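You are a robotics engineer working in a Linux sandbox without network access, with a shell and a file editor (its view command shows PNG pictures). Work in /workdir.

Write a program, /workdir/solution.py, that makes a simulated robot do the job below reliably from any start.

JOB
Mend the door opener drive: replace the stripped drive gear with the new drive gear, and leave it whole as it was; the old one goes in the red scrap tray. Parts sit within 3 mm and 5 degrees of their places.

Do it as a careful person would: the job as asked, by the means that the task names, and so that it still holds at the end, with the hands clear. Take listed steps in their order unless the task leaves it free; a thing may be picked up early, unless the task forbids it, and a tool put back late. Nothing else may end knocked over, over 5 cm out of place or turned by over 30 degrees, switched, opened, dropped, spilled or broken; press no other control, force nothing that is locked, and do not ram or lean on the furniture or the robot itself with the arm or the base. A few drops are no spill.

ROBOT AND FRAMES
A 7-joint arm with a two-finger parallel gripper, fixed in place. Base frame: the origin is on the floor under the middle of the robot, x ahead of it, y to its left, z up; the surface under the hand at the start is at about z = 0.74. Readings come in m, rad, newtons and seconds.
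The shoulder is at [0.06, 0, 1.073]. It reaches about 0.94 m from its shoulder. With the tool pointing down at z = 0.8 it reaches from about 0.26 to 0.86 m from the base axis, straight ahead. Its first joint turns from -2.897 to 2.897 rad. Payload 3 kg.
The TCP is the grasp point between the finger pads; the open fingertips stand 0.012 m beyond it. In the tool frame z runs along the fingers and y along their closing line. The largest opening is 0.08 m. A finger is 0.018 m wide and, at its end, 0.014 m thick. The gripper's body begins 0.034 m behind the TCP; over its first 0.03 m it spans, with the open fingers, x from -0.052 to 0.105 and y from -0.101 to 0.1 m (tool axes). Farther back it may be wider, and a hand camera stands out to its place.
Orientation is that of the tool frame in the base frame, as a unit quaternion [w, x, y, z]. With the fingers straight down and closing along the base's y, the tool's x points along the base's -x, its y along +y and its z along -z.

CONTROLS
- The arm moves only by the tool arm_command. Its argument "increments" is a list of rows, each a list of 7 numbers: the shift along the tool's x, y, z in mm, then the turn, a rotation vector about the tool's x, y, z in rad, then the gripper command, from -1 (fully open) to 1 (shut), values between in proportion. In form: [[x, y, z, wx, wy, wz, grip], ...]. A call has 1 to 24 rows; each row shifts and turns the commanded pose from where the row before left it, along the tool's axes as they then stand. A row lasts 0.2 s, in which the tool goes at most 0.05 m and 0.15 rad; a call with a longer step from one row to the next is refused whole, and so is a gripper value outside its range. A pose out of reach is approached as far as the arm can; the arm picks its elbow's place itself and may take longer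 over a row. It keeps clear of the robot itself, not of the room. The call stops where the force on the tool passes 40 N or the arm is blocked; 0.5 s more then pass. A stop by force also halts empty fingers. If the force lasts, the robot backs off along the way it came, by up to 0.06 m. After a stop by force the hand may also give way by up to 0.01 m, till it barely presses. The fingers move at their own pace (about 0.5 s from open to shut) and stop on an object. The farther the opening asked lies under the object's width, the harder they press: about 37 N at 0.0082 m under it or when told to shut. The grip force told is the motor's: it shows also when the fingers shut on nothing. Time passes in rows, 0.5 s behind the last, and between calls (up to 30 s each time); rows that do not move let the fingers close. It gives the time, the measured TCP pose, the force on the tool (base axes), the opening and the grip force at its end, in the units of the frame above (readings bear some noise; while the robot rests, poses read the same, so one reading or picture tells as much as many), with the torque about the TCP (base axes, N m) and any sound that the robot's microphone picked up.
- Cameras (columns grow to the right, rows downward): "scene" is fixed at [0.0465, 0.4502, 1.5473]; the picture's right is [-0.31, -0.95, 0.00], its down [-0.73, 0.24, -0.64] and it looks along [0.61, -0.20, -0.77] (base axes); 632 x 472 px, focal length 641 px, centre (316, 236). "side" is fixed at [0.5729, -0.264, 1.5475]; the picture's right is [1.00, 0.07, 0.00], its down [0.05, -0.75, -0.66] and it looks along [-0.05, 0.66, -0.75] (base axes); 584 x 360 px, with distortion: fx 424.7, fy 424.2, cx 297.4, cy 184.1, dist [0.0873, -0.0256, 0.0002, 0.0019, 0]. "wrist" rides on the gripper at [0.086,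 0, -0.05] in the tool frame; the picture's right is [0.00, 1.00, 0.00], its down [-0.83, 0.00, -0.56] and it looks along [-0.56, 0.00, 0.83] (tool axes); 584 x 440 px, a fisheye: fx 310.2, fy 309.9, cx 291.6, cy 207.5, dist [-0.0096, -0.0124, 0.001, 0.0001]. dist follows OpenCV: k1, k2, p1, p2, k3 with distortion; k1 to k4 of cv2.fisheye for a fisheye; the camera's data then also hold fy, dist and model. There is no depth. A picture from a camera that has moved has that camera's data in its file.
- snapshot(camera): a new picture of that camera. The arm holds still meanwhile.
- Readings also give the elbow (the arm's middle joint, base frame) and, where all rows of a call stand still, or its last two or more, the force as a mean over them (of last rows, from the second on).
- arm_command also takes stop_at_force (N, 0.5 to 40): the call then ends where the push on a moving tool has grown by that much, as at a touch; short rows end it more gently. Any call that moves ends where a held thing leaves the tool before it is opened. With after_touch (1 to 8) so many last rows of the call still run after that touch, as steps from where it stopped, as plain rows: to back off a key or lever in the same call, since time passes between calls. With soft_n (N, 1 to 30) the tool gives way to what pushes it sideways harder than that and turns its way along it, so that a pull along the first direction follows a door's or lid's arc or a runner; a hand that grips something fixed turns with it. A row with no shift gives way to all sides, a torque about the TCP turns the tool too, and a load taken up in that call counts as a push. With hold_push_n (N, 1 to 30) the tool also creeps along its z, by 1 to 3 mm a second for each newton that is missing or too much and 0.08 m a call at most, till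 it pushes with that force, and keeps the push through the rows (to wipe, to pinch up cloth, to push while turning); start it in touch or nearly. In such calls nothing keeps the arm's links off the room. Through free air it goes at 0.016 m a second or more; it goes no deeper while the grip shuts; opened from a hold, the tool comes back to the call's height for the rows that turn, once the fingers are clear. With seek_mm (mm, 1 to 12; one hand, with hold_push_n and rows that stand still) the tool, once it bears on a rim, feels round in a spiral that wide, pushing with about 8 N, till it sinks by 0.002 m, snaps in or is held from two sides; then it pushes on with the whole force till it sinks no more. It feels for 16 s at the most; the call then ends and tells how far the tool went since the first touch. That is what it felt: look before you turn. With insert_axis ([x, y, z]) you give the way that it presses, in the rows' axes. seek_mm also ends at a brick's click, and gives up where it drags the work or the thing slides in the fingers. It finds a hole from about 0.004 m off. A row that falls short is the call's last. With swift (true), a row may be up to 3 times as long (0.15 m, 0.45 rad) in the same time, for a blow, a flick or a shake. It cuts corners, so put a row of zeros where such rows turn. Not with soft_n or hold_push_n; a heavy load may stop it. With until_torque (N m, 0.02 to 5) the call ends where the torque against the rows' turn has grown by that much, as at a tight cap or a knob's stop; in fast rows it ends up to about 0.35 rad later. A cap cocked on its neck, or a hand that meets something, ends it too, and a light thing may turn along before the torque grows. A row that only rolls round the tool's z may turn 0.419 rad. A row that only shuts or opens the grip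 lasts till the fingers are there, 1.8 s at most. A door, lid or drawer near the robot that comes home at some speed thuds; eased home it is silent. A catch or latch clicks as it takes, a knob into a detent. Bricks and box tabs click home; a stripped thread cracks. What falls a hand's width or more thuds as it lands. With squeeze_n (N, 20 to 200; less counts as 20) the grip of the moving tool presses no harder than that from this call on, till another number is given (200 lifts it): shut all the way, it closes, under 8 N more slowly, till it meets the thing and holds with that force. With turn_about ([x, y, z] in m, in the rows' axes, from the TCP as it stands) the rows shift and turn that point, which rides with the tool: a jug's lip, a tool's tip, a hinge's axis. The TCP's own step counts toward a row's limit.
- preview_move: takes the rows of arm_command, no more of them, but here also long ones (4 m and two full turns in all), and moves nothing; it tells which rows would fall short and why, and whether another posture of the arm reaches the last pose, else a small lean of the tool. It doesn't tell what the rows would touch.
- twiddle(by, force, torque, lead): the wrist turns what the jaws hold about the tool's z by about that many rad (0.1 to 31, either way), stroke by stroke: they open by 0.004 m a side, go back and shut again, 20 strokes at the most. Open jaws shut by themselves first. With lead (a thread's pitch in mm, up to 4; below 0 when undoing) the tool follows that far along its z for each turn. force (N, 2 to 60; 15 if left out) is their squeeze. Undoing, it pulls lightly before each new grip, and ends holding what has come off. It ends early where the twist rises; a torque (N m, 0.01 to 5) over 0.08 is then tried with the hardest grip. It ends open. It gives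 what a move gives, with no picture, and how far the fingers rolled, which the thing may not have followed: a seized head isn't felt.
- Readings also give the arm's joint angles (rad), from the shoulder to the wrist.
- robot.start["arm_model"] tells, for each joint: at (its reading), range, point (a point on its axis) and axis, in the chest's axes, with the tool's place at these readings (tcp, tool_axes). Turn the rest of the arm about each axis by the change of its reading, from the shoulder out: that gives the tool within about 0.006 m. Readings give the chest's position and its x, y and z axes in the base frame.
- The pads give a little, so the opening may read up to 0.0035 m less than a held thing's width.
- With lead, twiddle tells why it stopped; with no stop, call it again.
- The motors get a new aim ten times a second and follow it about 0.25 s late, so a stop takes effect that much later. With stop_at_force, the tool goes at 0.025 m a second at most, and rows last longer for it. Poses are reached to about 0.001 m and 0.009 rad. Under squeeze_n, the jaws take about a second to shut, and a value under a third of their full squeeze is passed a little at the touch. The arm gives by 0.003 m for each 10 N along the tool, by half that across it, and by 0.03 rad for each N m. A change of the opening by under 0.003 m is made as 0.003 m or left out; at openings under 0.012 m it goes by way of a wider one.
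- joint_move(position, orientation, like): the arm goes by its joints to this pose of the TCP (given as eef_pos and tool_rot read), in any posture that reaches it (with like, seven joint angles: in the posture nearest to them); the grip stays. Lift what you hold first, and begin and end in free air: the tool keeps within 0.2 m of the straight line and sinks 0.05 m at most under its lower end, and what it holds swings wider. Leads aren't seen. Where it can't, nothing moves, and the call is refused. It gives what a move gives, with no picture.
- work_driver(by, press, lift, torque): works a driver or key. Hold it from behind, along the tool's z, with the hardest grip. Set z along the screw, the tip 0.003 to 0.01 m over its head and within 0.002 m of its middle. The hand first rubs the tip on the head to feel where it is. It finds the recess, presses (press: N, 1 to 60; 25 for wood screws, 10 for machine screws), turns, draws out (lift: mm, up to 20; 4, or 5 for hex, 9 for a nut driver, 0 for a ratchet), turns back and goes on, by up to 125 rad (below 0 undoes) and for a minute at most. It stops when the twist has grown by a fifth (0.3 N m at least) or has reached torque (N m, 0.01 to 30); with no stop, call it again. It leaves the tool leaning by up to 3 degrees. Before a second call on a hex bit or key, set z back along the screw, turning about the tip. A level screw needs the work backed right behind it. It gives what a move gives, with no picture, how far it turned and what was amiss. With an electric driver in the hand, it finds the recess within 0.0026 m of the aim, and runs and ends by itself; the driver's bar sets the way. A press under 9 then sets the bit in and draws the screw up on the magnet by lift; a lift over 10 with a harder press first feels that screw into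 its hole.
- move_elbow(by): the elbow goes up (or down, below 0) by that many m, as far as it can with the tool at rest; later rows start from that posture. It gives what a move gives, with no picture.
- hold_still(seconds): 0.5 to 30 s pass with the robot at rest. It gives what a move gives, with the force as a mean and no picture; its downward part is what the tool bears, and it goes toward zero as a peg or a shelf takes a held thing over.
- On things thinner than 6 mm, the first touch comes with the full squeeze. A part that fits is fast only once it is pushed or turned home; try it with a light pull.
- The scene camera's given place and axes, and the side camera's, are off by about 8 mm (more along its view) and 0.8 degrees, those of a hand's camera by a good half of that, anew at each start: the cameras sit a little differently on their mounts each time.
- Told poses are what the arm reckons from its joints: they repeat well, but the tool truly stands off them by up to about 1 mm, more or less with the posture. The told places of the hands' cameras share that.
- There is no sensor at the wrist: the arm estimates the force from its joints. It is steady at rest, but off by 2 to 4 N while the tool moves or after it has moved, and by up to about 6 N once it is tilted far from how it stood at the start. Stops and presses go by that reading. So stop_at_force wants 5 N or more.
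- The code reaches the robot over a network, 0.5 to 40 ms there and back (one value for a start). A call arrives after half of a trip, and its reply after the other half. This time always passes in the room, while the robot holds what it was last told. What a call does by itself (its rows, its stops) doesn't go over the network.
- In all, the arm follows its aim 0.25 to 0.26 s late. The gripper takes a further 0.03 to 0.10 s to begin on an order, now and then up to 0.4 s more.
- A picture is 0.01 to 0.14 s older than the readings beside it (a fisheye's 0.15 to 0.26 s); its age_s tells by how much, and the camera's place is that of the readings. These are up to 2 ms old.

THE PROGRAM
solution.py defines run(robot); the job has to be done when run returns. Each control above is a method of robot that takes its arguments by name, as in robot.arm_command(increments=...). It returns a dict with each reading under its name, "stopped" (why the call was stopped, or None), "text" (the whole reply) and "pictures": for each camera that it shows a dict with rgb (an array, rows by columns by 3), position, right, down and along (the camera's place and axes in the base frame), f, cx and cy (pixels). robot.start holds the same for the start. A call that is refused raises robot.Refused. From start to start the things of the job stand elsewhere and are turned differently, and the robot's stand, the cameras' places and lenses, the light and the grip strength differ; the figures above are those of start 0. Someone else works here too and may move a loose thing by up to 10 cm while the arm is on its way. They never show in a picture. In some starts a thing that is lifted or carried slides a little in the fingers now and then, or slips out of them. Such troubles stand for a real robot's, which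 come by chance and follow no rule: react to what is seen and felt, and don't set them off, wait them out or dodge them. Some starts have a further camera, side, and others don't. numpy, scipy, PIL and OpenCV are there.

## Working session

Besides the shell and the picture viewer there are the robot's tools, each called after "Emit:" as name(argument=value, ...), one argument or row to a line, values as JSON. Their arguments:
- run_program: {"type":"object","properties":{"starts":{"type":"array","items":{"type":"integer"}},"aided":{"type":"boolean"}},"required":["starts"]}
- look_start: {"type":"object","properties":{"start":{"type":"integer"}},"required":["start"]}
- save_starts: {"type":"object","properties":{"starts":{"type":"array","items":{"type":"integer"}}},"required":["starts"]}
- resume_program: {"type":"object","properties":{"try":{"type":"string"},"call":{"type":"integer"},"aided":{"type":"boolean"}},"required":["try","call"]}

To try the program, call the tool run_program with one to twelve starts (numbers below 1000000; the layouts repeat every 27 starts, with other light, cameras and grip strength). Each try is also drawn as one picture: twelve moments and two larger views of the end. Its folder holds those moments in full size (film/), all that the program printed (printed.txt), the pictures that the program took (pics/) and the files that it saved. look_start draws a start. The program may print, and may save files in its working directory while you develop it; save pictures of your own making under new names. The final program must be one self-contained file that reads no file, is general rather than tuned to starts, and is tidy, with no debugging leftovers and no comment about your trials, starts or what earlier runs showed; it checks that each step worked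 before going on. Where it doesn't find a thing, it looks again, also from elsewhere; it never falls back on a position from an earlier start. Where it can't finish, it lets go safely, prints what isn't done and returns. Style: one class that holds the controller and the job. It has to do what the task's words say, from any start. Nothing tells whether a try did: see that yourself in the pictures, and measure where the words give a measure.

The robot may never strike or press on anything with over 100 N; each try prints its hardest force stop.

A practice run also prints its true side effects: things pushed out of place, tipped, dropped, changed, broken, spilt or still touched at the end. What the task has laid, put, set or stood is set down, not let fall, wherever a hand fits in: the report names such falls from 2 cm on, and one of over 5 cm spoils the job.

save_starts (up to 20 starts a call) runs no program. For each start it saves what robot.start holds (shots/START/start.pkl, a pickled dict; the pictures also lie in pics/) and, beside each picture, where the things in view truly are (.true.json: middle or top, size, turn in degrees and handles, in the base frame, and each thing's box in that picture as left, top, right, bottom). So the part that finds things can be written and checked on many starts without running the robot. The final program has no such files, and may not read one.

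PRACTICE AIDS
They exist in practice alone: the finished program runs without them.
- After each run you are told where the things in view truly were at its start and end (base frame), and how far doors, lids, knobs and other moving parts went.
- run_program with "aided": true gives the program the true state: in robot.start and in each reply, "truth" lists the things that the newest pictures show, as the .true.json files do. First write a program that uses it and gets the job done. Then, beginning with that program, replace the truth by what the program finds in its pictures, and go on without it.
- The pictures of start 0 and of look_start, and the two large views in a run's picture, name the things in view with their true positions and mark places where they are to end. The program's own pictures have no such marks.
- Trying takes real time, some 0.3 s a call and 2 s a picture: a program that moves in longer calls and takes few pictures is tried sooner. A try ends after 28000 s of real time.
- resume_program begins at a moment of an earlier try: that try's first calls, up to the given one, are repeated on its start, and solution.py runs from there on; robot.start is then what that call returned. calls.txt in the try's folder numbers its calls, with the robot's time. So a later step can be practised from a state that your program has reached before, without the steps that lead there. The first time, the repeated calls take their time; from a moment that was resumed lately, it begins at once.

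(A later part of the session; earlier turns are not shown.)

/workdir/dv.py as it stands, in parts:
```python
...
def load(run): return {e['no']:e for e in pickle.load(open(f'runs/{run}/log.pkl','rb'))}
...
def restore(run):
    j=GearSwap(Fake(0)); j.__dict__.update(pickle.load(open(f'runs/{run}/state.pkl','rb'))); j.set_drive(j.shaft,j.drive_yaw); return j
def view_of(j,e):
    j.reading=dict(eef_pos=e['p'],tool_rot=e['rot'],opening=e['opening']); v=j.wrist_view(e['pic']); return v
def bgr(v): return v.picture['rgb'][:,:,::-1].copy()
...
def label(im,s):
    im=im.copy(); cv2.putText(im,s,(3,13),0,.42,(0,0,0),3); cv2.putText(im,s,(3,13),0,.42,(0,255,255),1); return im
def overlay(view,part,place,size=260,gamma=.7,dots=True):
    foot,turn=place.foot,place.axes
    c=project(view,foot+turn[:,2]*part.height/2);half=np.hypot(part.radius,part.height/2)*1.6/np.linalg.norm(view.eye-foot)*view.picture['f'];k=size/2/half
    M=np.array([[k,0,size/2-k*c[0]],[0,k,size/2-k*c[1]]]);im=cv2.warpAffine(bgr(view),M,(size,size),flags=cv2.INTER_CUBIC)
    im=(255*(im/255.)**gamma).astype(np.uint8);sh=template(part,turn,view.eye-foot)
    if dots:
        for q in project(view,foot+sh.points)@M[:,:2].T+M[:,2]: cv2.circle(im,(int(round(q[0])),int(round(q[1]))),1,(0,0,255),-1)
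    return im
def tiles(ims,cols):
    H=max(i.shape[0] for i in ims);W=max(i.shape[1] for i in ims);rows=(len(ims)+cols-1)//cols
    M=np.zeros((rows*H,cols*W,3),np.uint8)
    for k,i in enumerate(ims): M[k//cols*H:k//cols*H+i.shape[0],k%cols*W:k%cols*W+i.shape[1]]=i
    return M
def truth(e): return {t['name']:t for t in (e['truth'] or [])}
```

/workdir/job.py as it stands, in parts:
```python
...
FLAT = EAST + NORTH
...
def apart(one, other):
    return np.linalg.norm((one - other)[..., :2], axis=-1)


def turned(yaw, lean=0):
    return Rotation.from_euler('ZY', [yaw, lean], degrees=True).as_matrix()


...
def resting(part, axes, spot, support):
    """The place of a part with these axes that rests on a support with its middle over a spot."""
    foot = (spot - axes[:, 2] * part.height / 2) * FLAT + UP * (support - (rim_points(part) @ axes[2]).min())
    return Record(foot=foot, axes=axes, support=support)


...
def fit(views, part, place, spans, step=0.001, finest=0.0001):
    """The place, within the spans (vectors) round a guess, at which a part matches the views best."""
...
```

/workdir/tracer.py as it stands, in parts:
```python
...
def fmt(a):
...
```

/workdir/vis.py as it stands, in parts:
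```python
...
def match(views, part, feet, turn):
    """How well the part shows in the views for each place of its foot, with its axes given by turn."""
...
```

```bash
cd /workdir && cat > sh.sh <<'E'
#!/bin/bash
# usage: sh.sh run from to
awk -v a=$2 -v b=$3 '{ if (match($0,/#[0-9]+/)) n=substr($0,RSTART+1,RLENGTH-1)+0; if (n>=a && n<=b) print }' runs/$1/trace.txt | grep -v -E "${4:-> travel|< look_at|> identify|> sightings|< sightings|> confirm|> check_hold}" | sed -E 's/^ +//; s/stopped in row/STOP/; s/: the force on the tool changed.*//; s/\{.stop_at_force.: /{/; s/ arm / /' | cut -c1-${W:-150}
E
chmod +x sh.sh; ./sh.sh 014_start8 146 184; echo; W=260 ./sh.sh 014_start10 44 51; echo; ./sh.sh 014_start9 33 36; W=260 ./sh.sh 014_start9 73 76
```

```text
#146 t=293 7r {8} -> [0.3868, 0.6014, 0.7619] F[0.5, 0.2, 1.1] o0.0376  
#147 t=294 1r  -> [0.3868, 0.6014, 0.7619] F[0.6, 0.3, 1.0] o0.02  
#148 t=296 5r  -> [0.3868, 0.601, 0.7742] F[-0.4, 0.5, -0.4] o0.02  
> insert(404.8, 0)
#149 t=301 24r  -> [0.5648, 0.3957, 0.9139] F[-0.4, 0.7, -0.3] o0.02  
#150 t=302 2r  -> [0.5647, 0.396, 0.9139] F[-0.4, 0.7, -0.1] o0.02  
#151 snap
fit P([0.5649 0.3959 0.8918] lean 1 brg 149 sup 0.000 sc 0.45)
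< check_hold = True
#152 t=304 5r {7} -> [0.5659, 0.3944, 0.8957] F[0.8, -0.1, 1.3] o0.02  
#153 t=305 2r  -> [0.5656, 0.3953, 0.8969] F[1.1, -0.8, 0.6] o0.02  
#154 t=308 15r {7} -> [0.5657, 0.3952, 0.8633] F[0.0, 0.0, 1.2] o0.02 STOP 14
#155 t=309 4r {7} -> [0.5657, 0.3952, 0.8632] F[-0.4, -0.4, 1.2] o0.02 STOP 3
#156 t=310 4r {7} -> [0.5657, 0.3952, 0.8632] F[-0.4, -0.3, 1.0] o0.02 STOP 3
#157 t=312 4r {7} -> [0.5657, 0.3952, 0.8632] F[-0.7, -0.5, 1.4] o0.02 STOP 3
#158 t=313 4r {7} -> [0.5657, 0.3952, 0.8632] F[-0.5, -0.4, 1.1] o0.02 STOP 3
#159 t=314 4r {7} -> [0.5657, 0.3951, 0.8632] F[-0.8, -0.3, 1.2] o0.02 STOP 3
#160 t=315 4r {7} -> [0.5657, 0.3951, 0.8632] F[-0.8, -0.5, 1.2] o0.02 STOP 3
#161 t=316 4r {7} -> [0.5657, 0.3951, 0.8632] F[-0.7, -0.4, 1.2] o0.02 STOP 3
> let_go(0.032)
#162 t=317 1r  -> [0.5657, 0.3951, 0.8631] F[-0.6, -0.3, 0.8] o0.0321  
#163 t=319 6r  -> [0.5657, 0.3949, 0.9119] F[-0.6, -0.8, 0.3] o0.0321  
> on_shaft(limit gear)
#164 t=321 6r  -> [0.5653, 0.3957, 0.9118] F[0.2, -1.2, 0.2] o0.0321  
#165 snap
best P([0.5668 0.3962 0.8364] lean 0 brg 0 sup 0.837 sc 0.37)
< on_shaft = True
< mount = False
> mount(limit gear)
> take_off(limit gear)
> approach(limit gear, 404.8, 0, 0.038)
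#166 t=323 6r  -> [0.5655, 0.3948, 0.9085] F[0.3, -0.5, 1.1] o0.0381  
#167 snap
fit P([0.5663 0.3962 0.8364] lean 0 brg 0 sup 0.836 sc 0.39)
> grasp(limit gear, 404.8, 0)
#168 t=324 3r {10} -> [0.5658, 0.3953, 0.8937] F[0.9, -1.0, 0.8] o0.0381  
#169 t=326 9r {8} -> [0.5646, 0.3942, 0.8581] F[0.2, 0.4, 0.5] o0.0381  
#170 t=328 1r  -> [0.5632, 0.3931, 0.8591] F[-5.6, -4.2, 3.4] o0.02  
> draw_off()
#171 t=332 16r  -> [0.5648, 0.3942, 0.9097] F[0.9, -0.3, -1.1] o0.02  
> park(404.8)
> put_down(<lambda>)
#172 t=336 17r  -> [0.429, 0.4628, 0.8037] F[0.3, 0.4, 0.7] o0.02  
> set_down(([0.4292 0.4628 0.7628], 404.8, 0.555), 0.74)
#173 t=337 4r {6} -> [0.4292, 0.4631, 0.7809] F[0.9, 1.0, 1.4] o0.02  
#174 t=340 9r {6} -> [0.43, 0.4631, 0.7599] F[-0.2, 0.3, 6.0] o0.02  
> let_go(0.038)
#175 t=341 1r  -> [0.4299, 0.4631, 0.758] F[0.4, 0.1, 1.2] o0.0381  
#176 t=343 7r  -> [0.4293, 0.4627, 0.8077] F[0.5, -0.6, -0.7] o0.0381  
#177 snap
fit P([0.432  0.4651 0.74  ] lean 0 brg -0 sup 0.740 sc 0.67)
< mount = False
> mount(limit gear)
> set_aside(limit gear)
< set_aside = True
> choose_grip(limit gear, ((2.75, 239.8, 0), (2.5, 254.8, 0), (2.25, 269.8, 0), (2, 284.8, 0), (1.75, 299.8, 0), (1.5, 314.8, 0)))
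< choose_grip = (404.8, 0, 0.038)
> approach(limit gear, 404.8, 0, 0.038)
#178 t=345 6r  -> [0.4324, 0.4649, 0.8111] F[0.0, -0.9, -0.5] o0.0381  
#179 snap
fit P([0.4323 0.4657 0.74  ] lean 0 brg -0 sup 0.740 sc 0.67)
> grasp(limit gear, 404.8, 0)
#180 t=347 4r {10} -> [0.4319, 0.4656, 0.7865] F[-0.1, -0.7, 1.3] o0.0381  
#181 t=349 7r {8} -> [0.4326, 0.466, 0.7615] F[0.6, -0.3, 1.6] o0.0381  
#182 t=350 1r  -> [0.4325, 0.466, 0.7617] F[0.9, 0.5, 1.4] o0.02  
#183 t=352 5r  -> [0.4329, 0.466, 0.7729] F[0.7, 0.8, 0.5] o0.02  
> insert(404.8, 0)
#184 t=354 20r  -> [0.5058, 0.4273, 0.8706] F[-0.2, -0.5, -0.2] o0.0 STOP 12: the held thing left the tool; the commanded pose is now the measured one
! travel: RuntimeError('the limit gear slipped out of the fingers')
! insert: RuntimeError('the limit gear slipped out of the fingers')
! mount: RuntimeError('the limit gear slipped out of the fingers')
PRINT Trying again: the limit gear slipped out of the fingers.
> find(limit gear)

#44 snap
fit P([0.5287 0.4319 0.839 ] lean 0 brg 0 sup 0.839 sc 0.46)
> grasp(limit gear, 405.6, 0)
#45 t=91 3r {10} -> [0.5294, 0.4324, 0.8948] F[-1.5, -0.3, 0.2] o0.0375  
#46 t=93 8r {8} -> [0.5294, 0.4325, 0.8602] F[0.4, -1.5, -0.4] o0.0375  
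#47 t=94 1r  -> [0.5295, 0.4324, 0.8603] F[0.5, -1.5, -0.3] o0.0202  
> draw_off()
INJECT drop limit gear
#48 t=97 12r  -> [0.529, 0.4319, 0.8763] F[-0.2, 0.3, -1.0] o0.0124  
> park(405.6)
> put_down(<lambda>)
INJECT drop limit gear
#49 t=99 11r  -> [0.529, 0.4319, 0.8764] F[5.0, 3.8, -0.2] o0.0124 STOP 3: the force on the tool passed its limit at 56 N (the readings are from after the stop); the commanded pose is now the measured one 
! travel: RuntimeError('the did not get to where it was sent')
! put_down: RuntimeError('the did not get to where it was sent')
! park: RuntimeError('the did not get to where it was sent')
! set_aside: RuntimeError('the did not get to where it was sent')
PRINT Trying again: the did not get to where it was sent.
> park()
> put_down(<lambda>)
#50 t=100 22r  -> [0.529, 0.4319, 0.8765] F[5.2, 4.3, -0.7] o0.0124 STOP 3: the force on the tool passed its limit at 60 N (the readings are from after the stop); the commanded pose is now the measured one 
! travel: RuntimeError('the did not get to where it was sent')
! put_down: RuntimeError('the did not get to where it was sent')
! park: RuntimeError('the did not get to where it was sent')
PRINT Trying again: the did not get to where it was sent.
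> park()
> put_down(<lambda>)
#51 t=101 22r  -> [0.5286, 0.4317, 0.8772] F[2.1, 2.4, -1.1] o0.0124 STOP 3: the force on the tool passed its limit at 66 N (the readings are from after the stop); the commanded pose is now the measured one 
! travel: RuntimeError('the did not get to where it was sent')
! put_down: RuntimeError('the did not get to where it was sent')
! park: RuntimeError('the did not get to where it was sent')
PRINT Trying again: the did not get to where it was sent.
> park()
> put_down(<lambda>)

#33 t=65 5r {8} -> [0.4952, 0.3243, 0.8753] F[-0.3, 0.8, 1.0] o0.0409  
#34 t=66 1r  -> [0.4947, 0.3248, 0.8756] F[-1.1, 1.6, 1.8] o0.022  
> draw_off()
#35 t=69 12r  -> [0.4955, 0.3246, 0.9021] F[-0.1, 0.0, -1.4] o0.022  pop
> park(405.2)
> put_down(<lambda>)
INJECT drop retainer cap
#36 t=71 8r  -> [0.4957, 0.3638, 0.9003] F[-0.4, 0.3, -0.8] o0.0  thud
! travel: RuntimeError('the retainer cap slipped out of the fingers')
! put_down: RuntimeError('the retainer cap slipped out of the fingers')
! park: RuntimeError('the retainer cap slipped out of the fingers')
! set_aside: RuntimeError('the retainer cap slipped out of the fingers')
PRINT Trying again: the retainer cap slipped out of the fingers.
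> find(retainer cap)
#73 snap
> look_at([ 0.9417 -0.048   0.74  ], 0.34, 100)
#74 t=151 24r  -> [0.525, 0.2277, 0.9264] F[-0.7, 1.4, 0.3] o0.0438  
#75 t=156 20r  -> [0.8248, -0.1736, 0.9293] F[-0.7, 0.2, -0.2] o0.0438  
! travel: RuntimeError('the did not get to where it was sent')
! look_at: RuntimeError('the did not get to where it was sent')
! find: RuntimeError('the did not get to where it was sent')
PRINT Trying again: the did not get to where it was sent.
> find(retainer cap)
#76 t=156 1r  -> [0.8248, -0.1735, 0.9294] F[-0.7, 0.2, -0.2] o0.0438  
> look_at([0.4957 0.3638 0.74  ], 0.34, 0)
```

View /workdir/runs/014_start10/film.png

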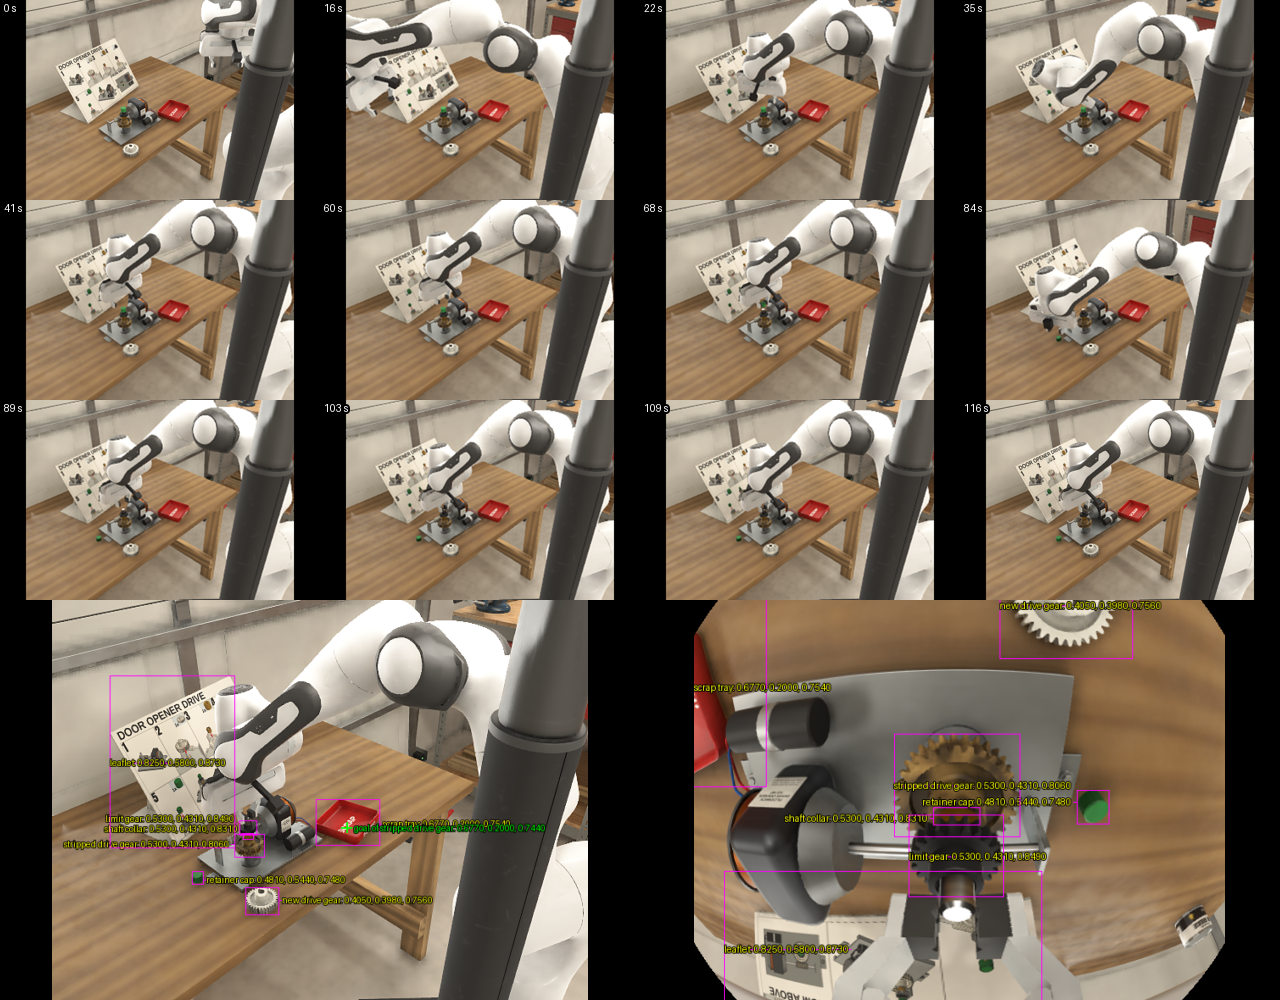

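```bash
cd /workdir && cat > drops.py <<'E'
from dv import *
import re
def table(pats):
  for pat in pats:
    for run in sorted(glob.glob('runs/'+pat)):
        L=load(run[5:]); T=open(run+'/trace.txt').read().split('\n'); e=L[max(L)]; S,D=e['shaft'],turned(e['yaw']); inj=False
        for i,l in enumerate(T):
            m=re.search(r'#(\d+) t=.*-> \[(.*?)\]',l)
            if m: no,p=int(m.group(1)),np.array(eval(m.group(2))); inj='INJECT' in T[i-1]
            m=re.search(r'PRINT Trying again: the (.*) slipped',l)
            if m:
                seen=[truth(L[n])[m.group(1)] for n in sorted(L) if n>no and m.group(1) in truth(L[n])]
                q=(p-S)@D; r=(np.array(seen[0]['centre'])-S)@D if seen else q*np.nan
                print(f"{run[5:]:12}{no:4} {'inj ' if inj else 'REAL'} {m.group(1)[:8]} at {q[0]:.3f} {q[1]:.3f} {q[2]:.3f} -> {r[0]:.3f} {r[1]:.3f} {r[2]:.3f} tilt {seen[0]['tilt'] if seen else '?'} d {apart(q,r):.3f}")
if __name__=='__main__': table(sys.argv[1:])
E
python drops.py '013*' '014*'; python - <<'E'
import pickle,glob,numpy as np
from job import *
for run in sorted(glob.glob('/workdir/runs/009*')):
    L=pickle.load(open(run+'/log.pkl','rb')); t0={t['name']:t for e in L[:3] for t in e['truth']}['retainer cap']; S=np.array(t0['centre'])*FLAT; D=turned(t0['yaw']); last=None
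    for i,e in enumerate(L):
        if e['opening']<.003 and (i==0 or L[i-1]['opening']>.003) and ':' in e['tag']:
            name=e['tag'].split(':')[1]; seen=[t for f in L[i:] for t in f['truth'] if t['name']==name]
            q=(np.array(e['p'])-S)@D; r=(np.array(seen[0]['centre'])-S)@D if seen else q*np.nan
            print(run[-10:],e['tag'][:16],np.round(q,3),'->',np.round(r,3),seen[0]['tilt'] if seen else '?',round(float(apart(q,r)),3))
E
```

```text
013_start2    78 REAL stripped at 0.156 -0.087 0.856 -> 0.131 -0.102 0.756 tilt 0 d 0.029
013_start21   77 REAL stripped at -0.004 -0.001 0.898 -> 0.000 -0.000 0.806 tilt 0 d 0.005
013_start4    61 REAL shaft co at -0.152 0.057 0.801 -> -0.132 0.050 0.748 tilt 0 d 0.021
014_start10   35 inj  retainer at -0.135 0.014 0.839 -> -0.113 0.046 0.748 tilt 0 d 0.039
014_start5    73 inj  stripped at 0.078 -0.073 0.856 -> 0.160 -0.178 0.756 tilt 0 d 0.132
014_start5   154 inj  retainer at -0.176 0.066 0.798 -> -0.178 0.063 0.748 tilt 0 d 0.003
014_start5   171 inj  retainer at -0.071 0.026 0.859 -> -0.088 0.029 0.751 tilt 0 d 0.017
014_start6    58 inj  shaft co at 0.000 0.000 0.883 -> -0.001 0.001 0.831 tilt 0 d 0.001
014_start6    68 inj  shaft co at -0.244 0.017 0.797 -> -0.214 0.016 0.748 tilt 0 d 0.030
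014_start6   100 inj  new driv at -0.165 -0.025 0.811 -> -0.164 -0.024 0.756 tilt 0 d 0.002
014_start6   150 REAL limit ge at -0.080 0.029 0.855 -> -0.119 0.044 0.754 tilt 116 d 0.042
014_start6   164 inj  limit ge at -0.218 0.019 0.795 -> -0.118 0.111 0.754 tilt 116 d 0.136
014_start8    79 inj  stripped at 0.325 -0.032 0.857 -> 0.308 -0.039 0.760 tilt 0 d 0.018
014_start8   184 REAL limit ge at -0.065 -0.020 0.871 -> -0.265 -0.421 0.010 tilt 0 d 0.449
014_start9    36 inj  retainer at -0.027 0.028 0.900 -> nan nan nan tilt ? d nan
009_start1 carried:limit ge [-0.181 -0.019  0.845] -> [-0.194 -0.02   0.752] 6 0.013
009_start1 gripped:new driv [-0.233  0.075  0.79 ] -> [-0.238  0.09   0.756] 0 0.015
09_start18 over:retainer ca [ 0.    -0.     0.904] -> [-0.231  0.003  0.748] 180 0.231
009_start2 carried:shaft co [-0.22  -0.1    0.787] -> [-0.165 -0.078  0.751] 90 0.058
009_start2 carried:new driv [-0.28  -0.1    0.876] -> [-0.282 -0.104  0.757] 0 0.005
009_start2 over:retainer ca [-0.001 -0.     0.904] -> [-0.296  0.068  0.752] 90 0.303
09_start21 carried:retainer [-0.14  -0.1    0.803] -> [-0.112 -0.086  0.748] 0 0.031
09_start21 carried:limit ge [-0.161 -0.04   0.872] -> [-0.104  0.018  0.756] 134 0.081
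09_start21 tray:stripped dr [ 0.334 -0.028  0.896] -> [ 0.228 -0.044  0.756] 0 0.107
009_start3 carried:limit ge [-0.36  -0.1    0.791] -> [-0.337 -0.094  0.75 ] 180 0.023
009_start3 carried:new driv [-0.18  -0.1    0.803] -> [-0.184 -0.089  0.756] 0 0.011
009_start3 lifted:new drive [-0.182 -0.089  0.823] -> [-0.182 -0.084  0.756] 0 0.005
009_start4 lifted:new drive [-0.283 -0.003  0.823] -> [-0.221  0.097  0.756] 0 0.118
009_start5 carried:new driv [-0.18  -0.     0.803] -> [-0.194 -0.008  0.756] 0 0.016
009_start6 over:new drive g [-0.004 -0.002  0.922] -> [-0.18   0.     0.756] 0 0.176
```

```bash
cd /workdir && cat > o11.py <<'E'
from dv import *
def show(run,name,ns,ims):
    L=load(run); j=restore(run); j.held=None; part=[p for p in j.parts if p.name==name][0]
    for n in ns:
        e=L[n]; v=view_of(j,e); t=truth(e).get(name) or [truth(f)[name] for k,f in L.items() if k>n and name in truth(f)][0]; print(n,t['centre'],t['tilt'],t['foot_top_z'])
        pl=resting(part,LEVEL,np.array(t['centre']),t['foot_top_z'][0]); print(fmt(fit([v],part,pl,LEVEL*.002)))
        ims.append(label(overlay(v,part,pl,300,.8),f'{run} {n}'))
        ims.append(cv2.resize(bgr(v),(398,300),interpolation=cv2.INTER_AREA))
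if __name__=='__main__':
    ims=[]; show('014_start5','retainer cap',(176,178,208,210),ims); cv2.imwrite('v/a.png',tiles(ims,4))
E
python o11.py;  ./sh.sh 014_start5 172 178 'travel|look_at'
```

```text
176 [0.418, 0.443, 0.751] 0 [0.743, 0.76]
P([0.4177 0.442  0.7465] lean 0 brg 0 sup 0.743 sc 0.76)
178 [0.418, 0.443, 0.751] 0 [0.743, 0.76]
P([0.4149 0.4442 0.7403] lean 0 brg 0 sup 0.743 sc 0.26)
208 [0.418, 0.443, 0.751] 0 [0.743, 0.76]
P([0.4186 0.4437 0.7439] lean 0 brg 0 sup 0.743 sc 0.81)
210 [0.418, 0.443, 0.751] 0 [0.743, 0.76]
P([0.4156 0.4439 0.7403] lean 0 brg 0 sup 0.743 sc 0.30)
#172 t=327 1r  -> [0.428, 0.429, 0.8586] F[0.4, 0.5, 0.4] o0.0437  
#173 t=330 10r  -> [0.4301, 0.432, 0.9983] F[2.3, 2.3, 1.6] o0.0437  
#174 snap
> sightings(view174, retainer cap)
> identify((view174), retainer cap, [0.4188 0.4439 0.7485], (0.74), 45)
< identify = P([0.4199 0.4446 0.74  ] lean 0 brg 0 sup 0.740 sc 0.78)
< sightings = (P([0.4199 0.4446 0.74  ] lean 0 brg 0 sup 0.740 sc 0.78))
> inspect(retainer cap, P([0.4199 0.4446 0.74  ] lean 0 brg 0 sup 0.740 sc 0.78))
#175 t=333 11r  -> [0.4293, 0.4566, 0.8437] F[0.3, 0.3, 2.1] o0.0437  
#176 snap
#177 t=338 21r  -> [0.4056, 0.4502, 0.8113] F[1.5, 1.5, 1.8] o0.0437  
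#178 snap
> identify((view176, view178), retainer cap, [0.4199 0.4446 0.7485], (0.74, 0.752), 20)
< identify = P([0.4162 0.4403 0.752 ] lean 0 brg 0 sup 0.752 sc 0.32)
< inspect = False
```

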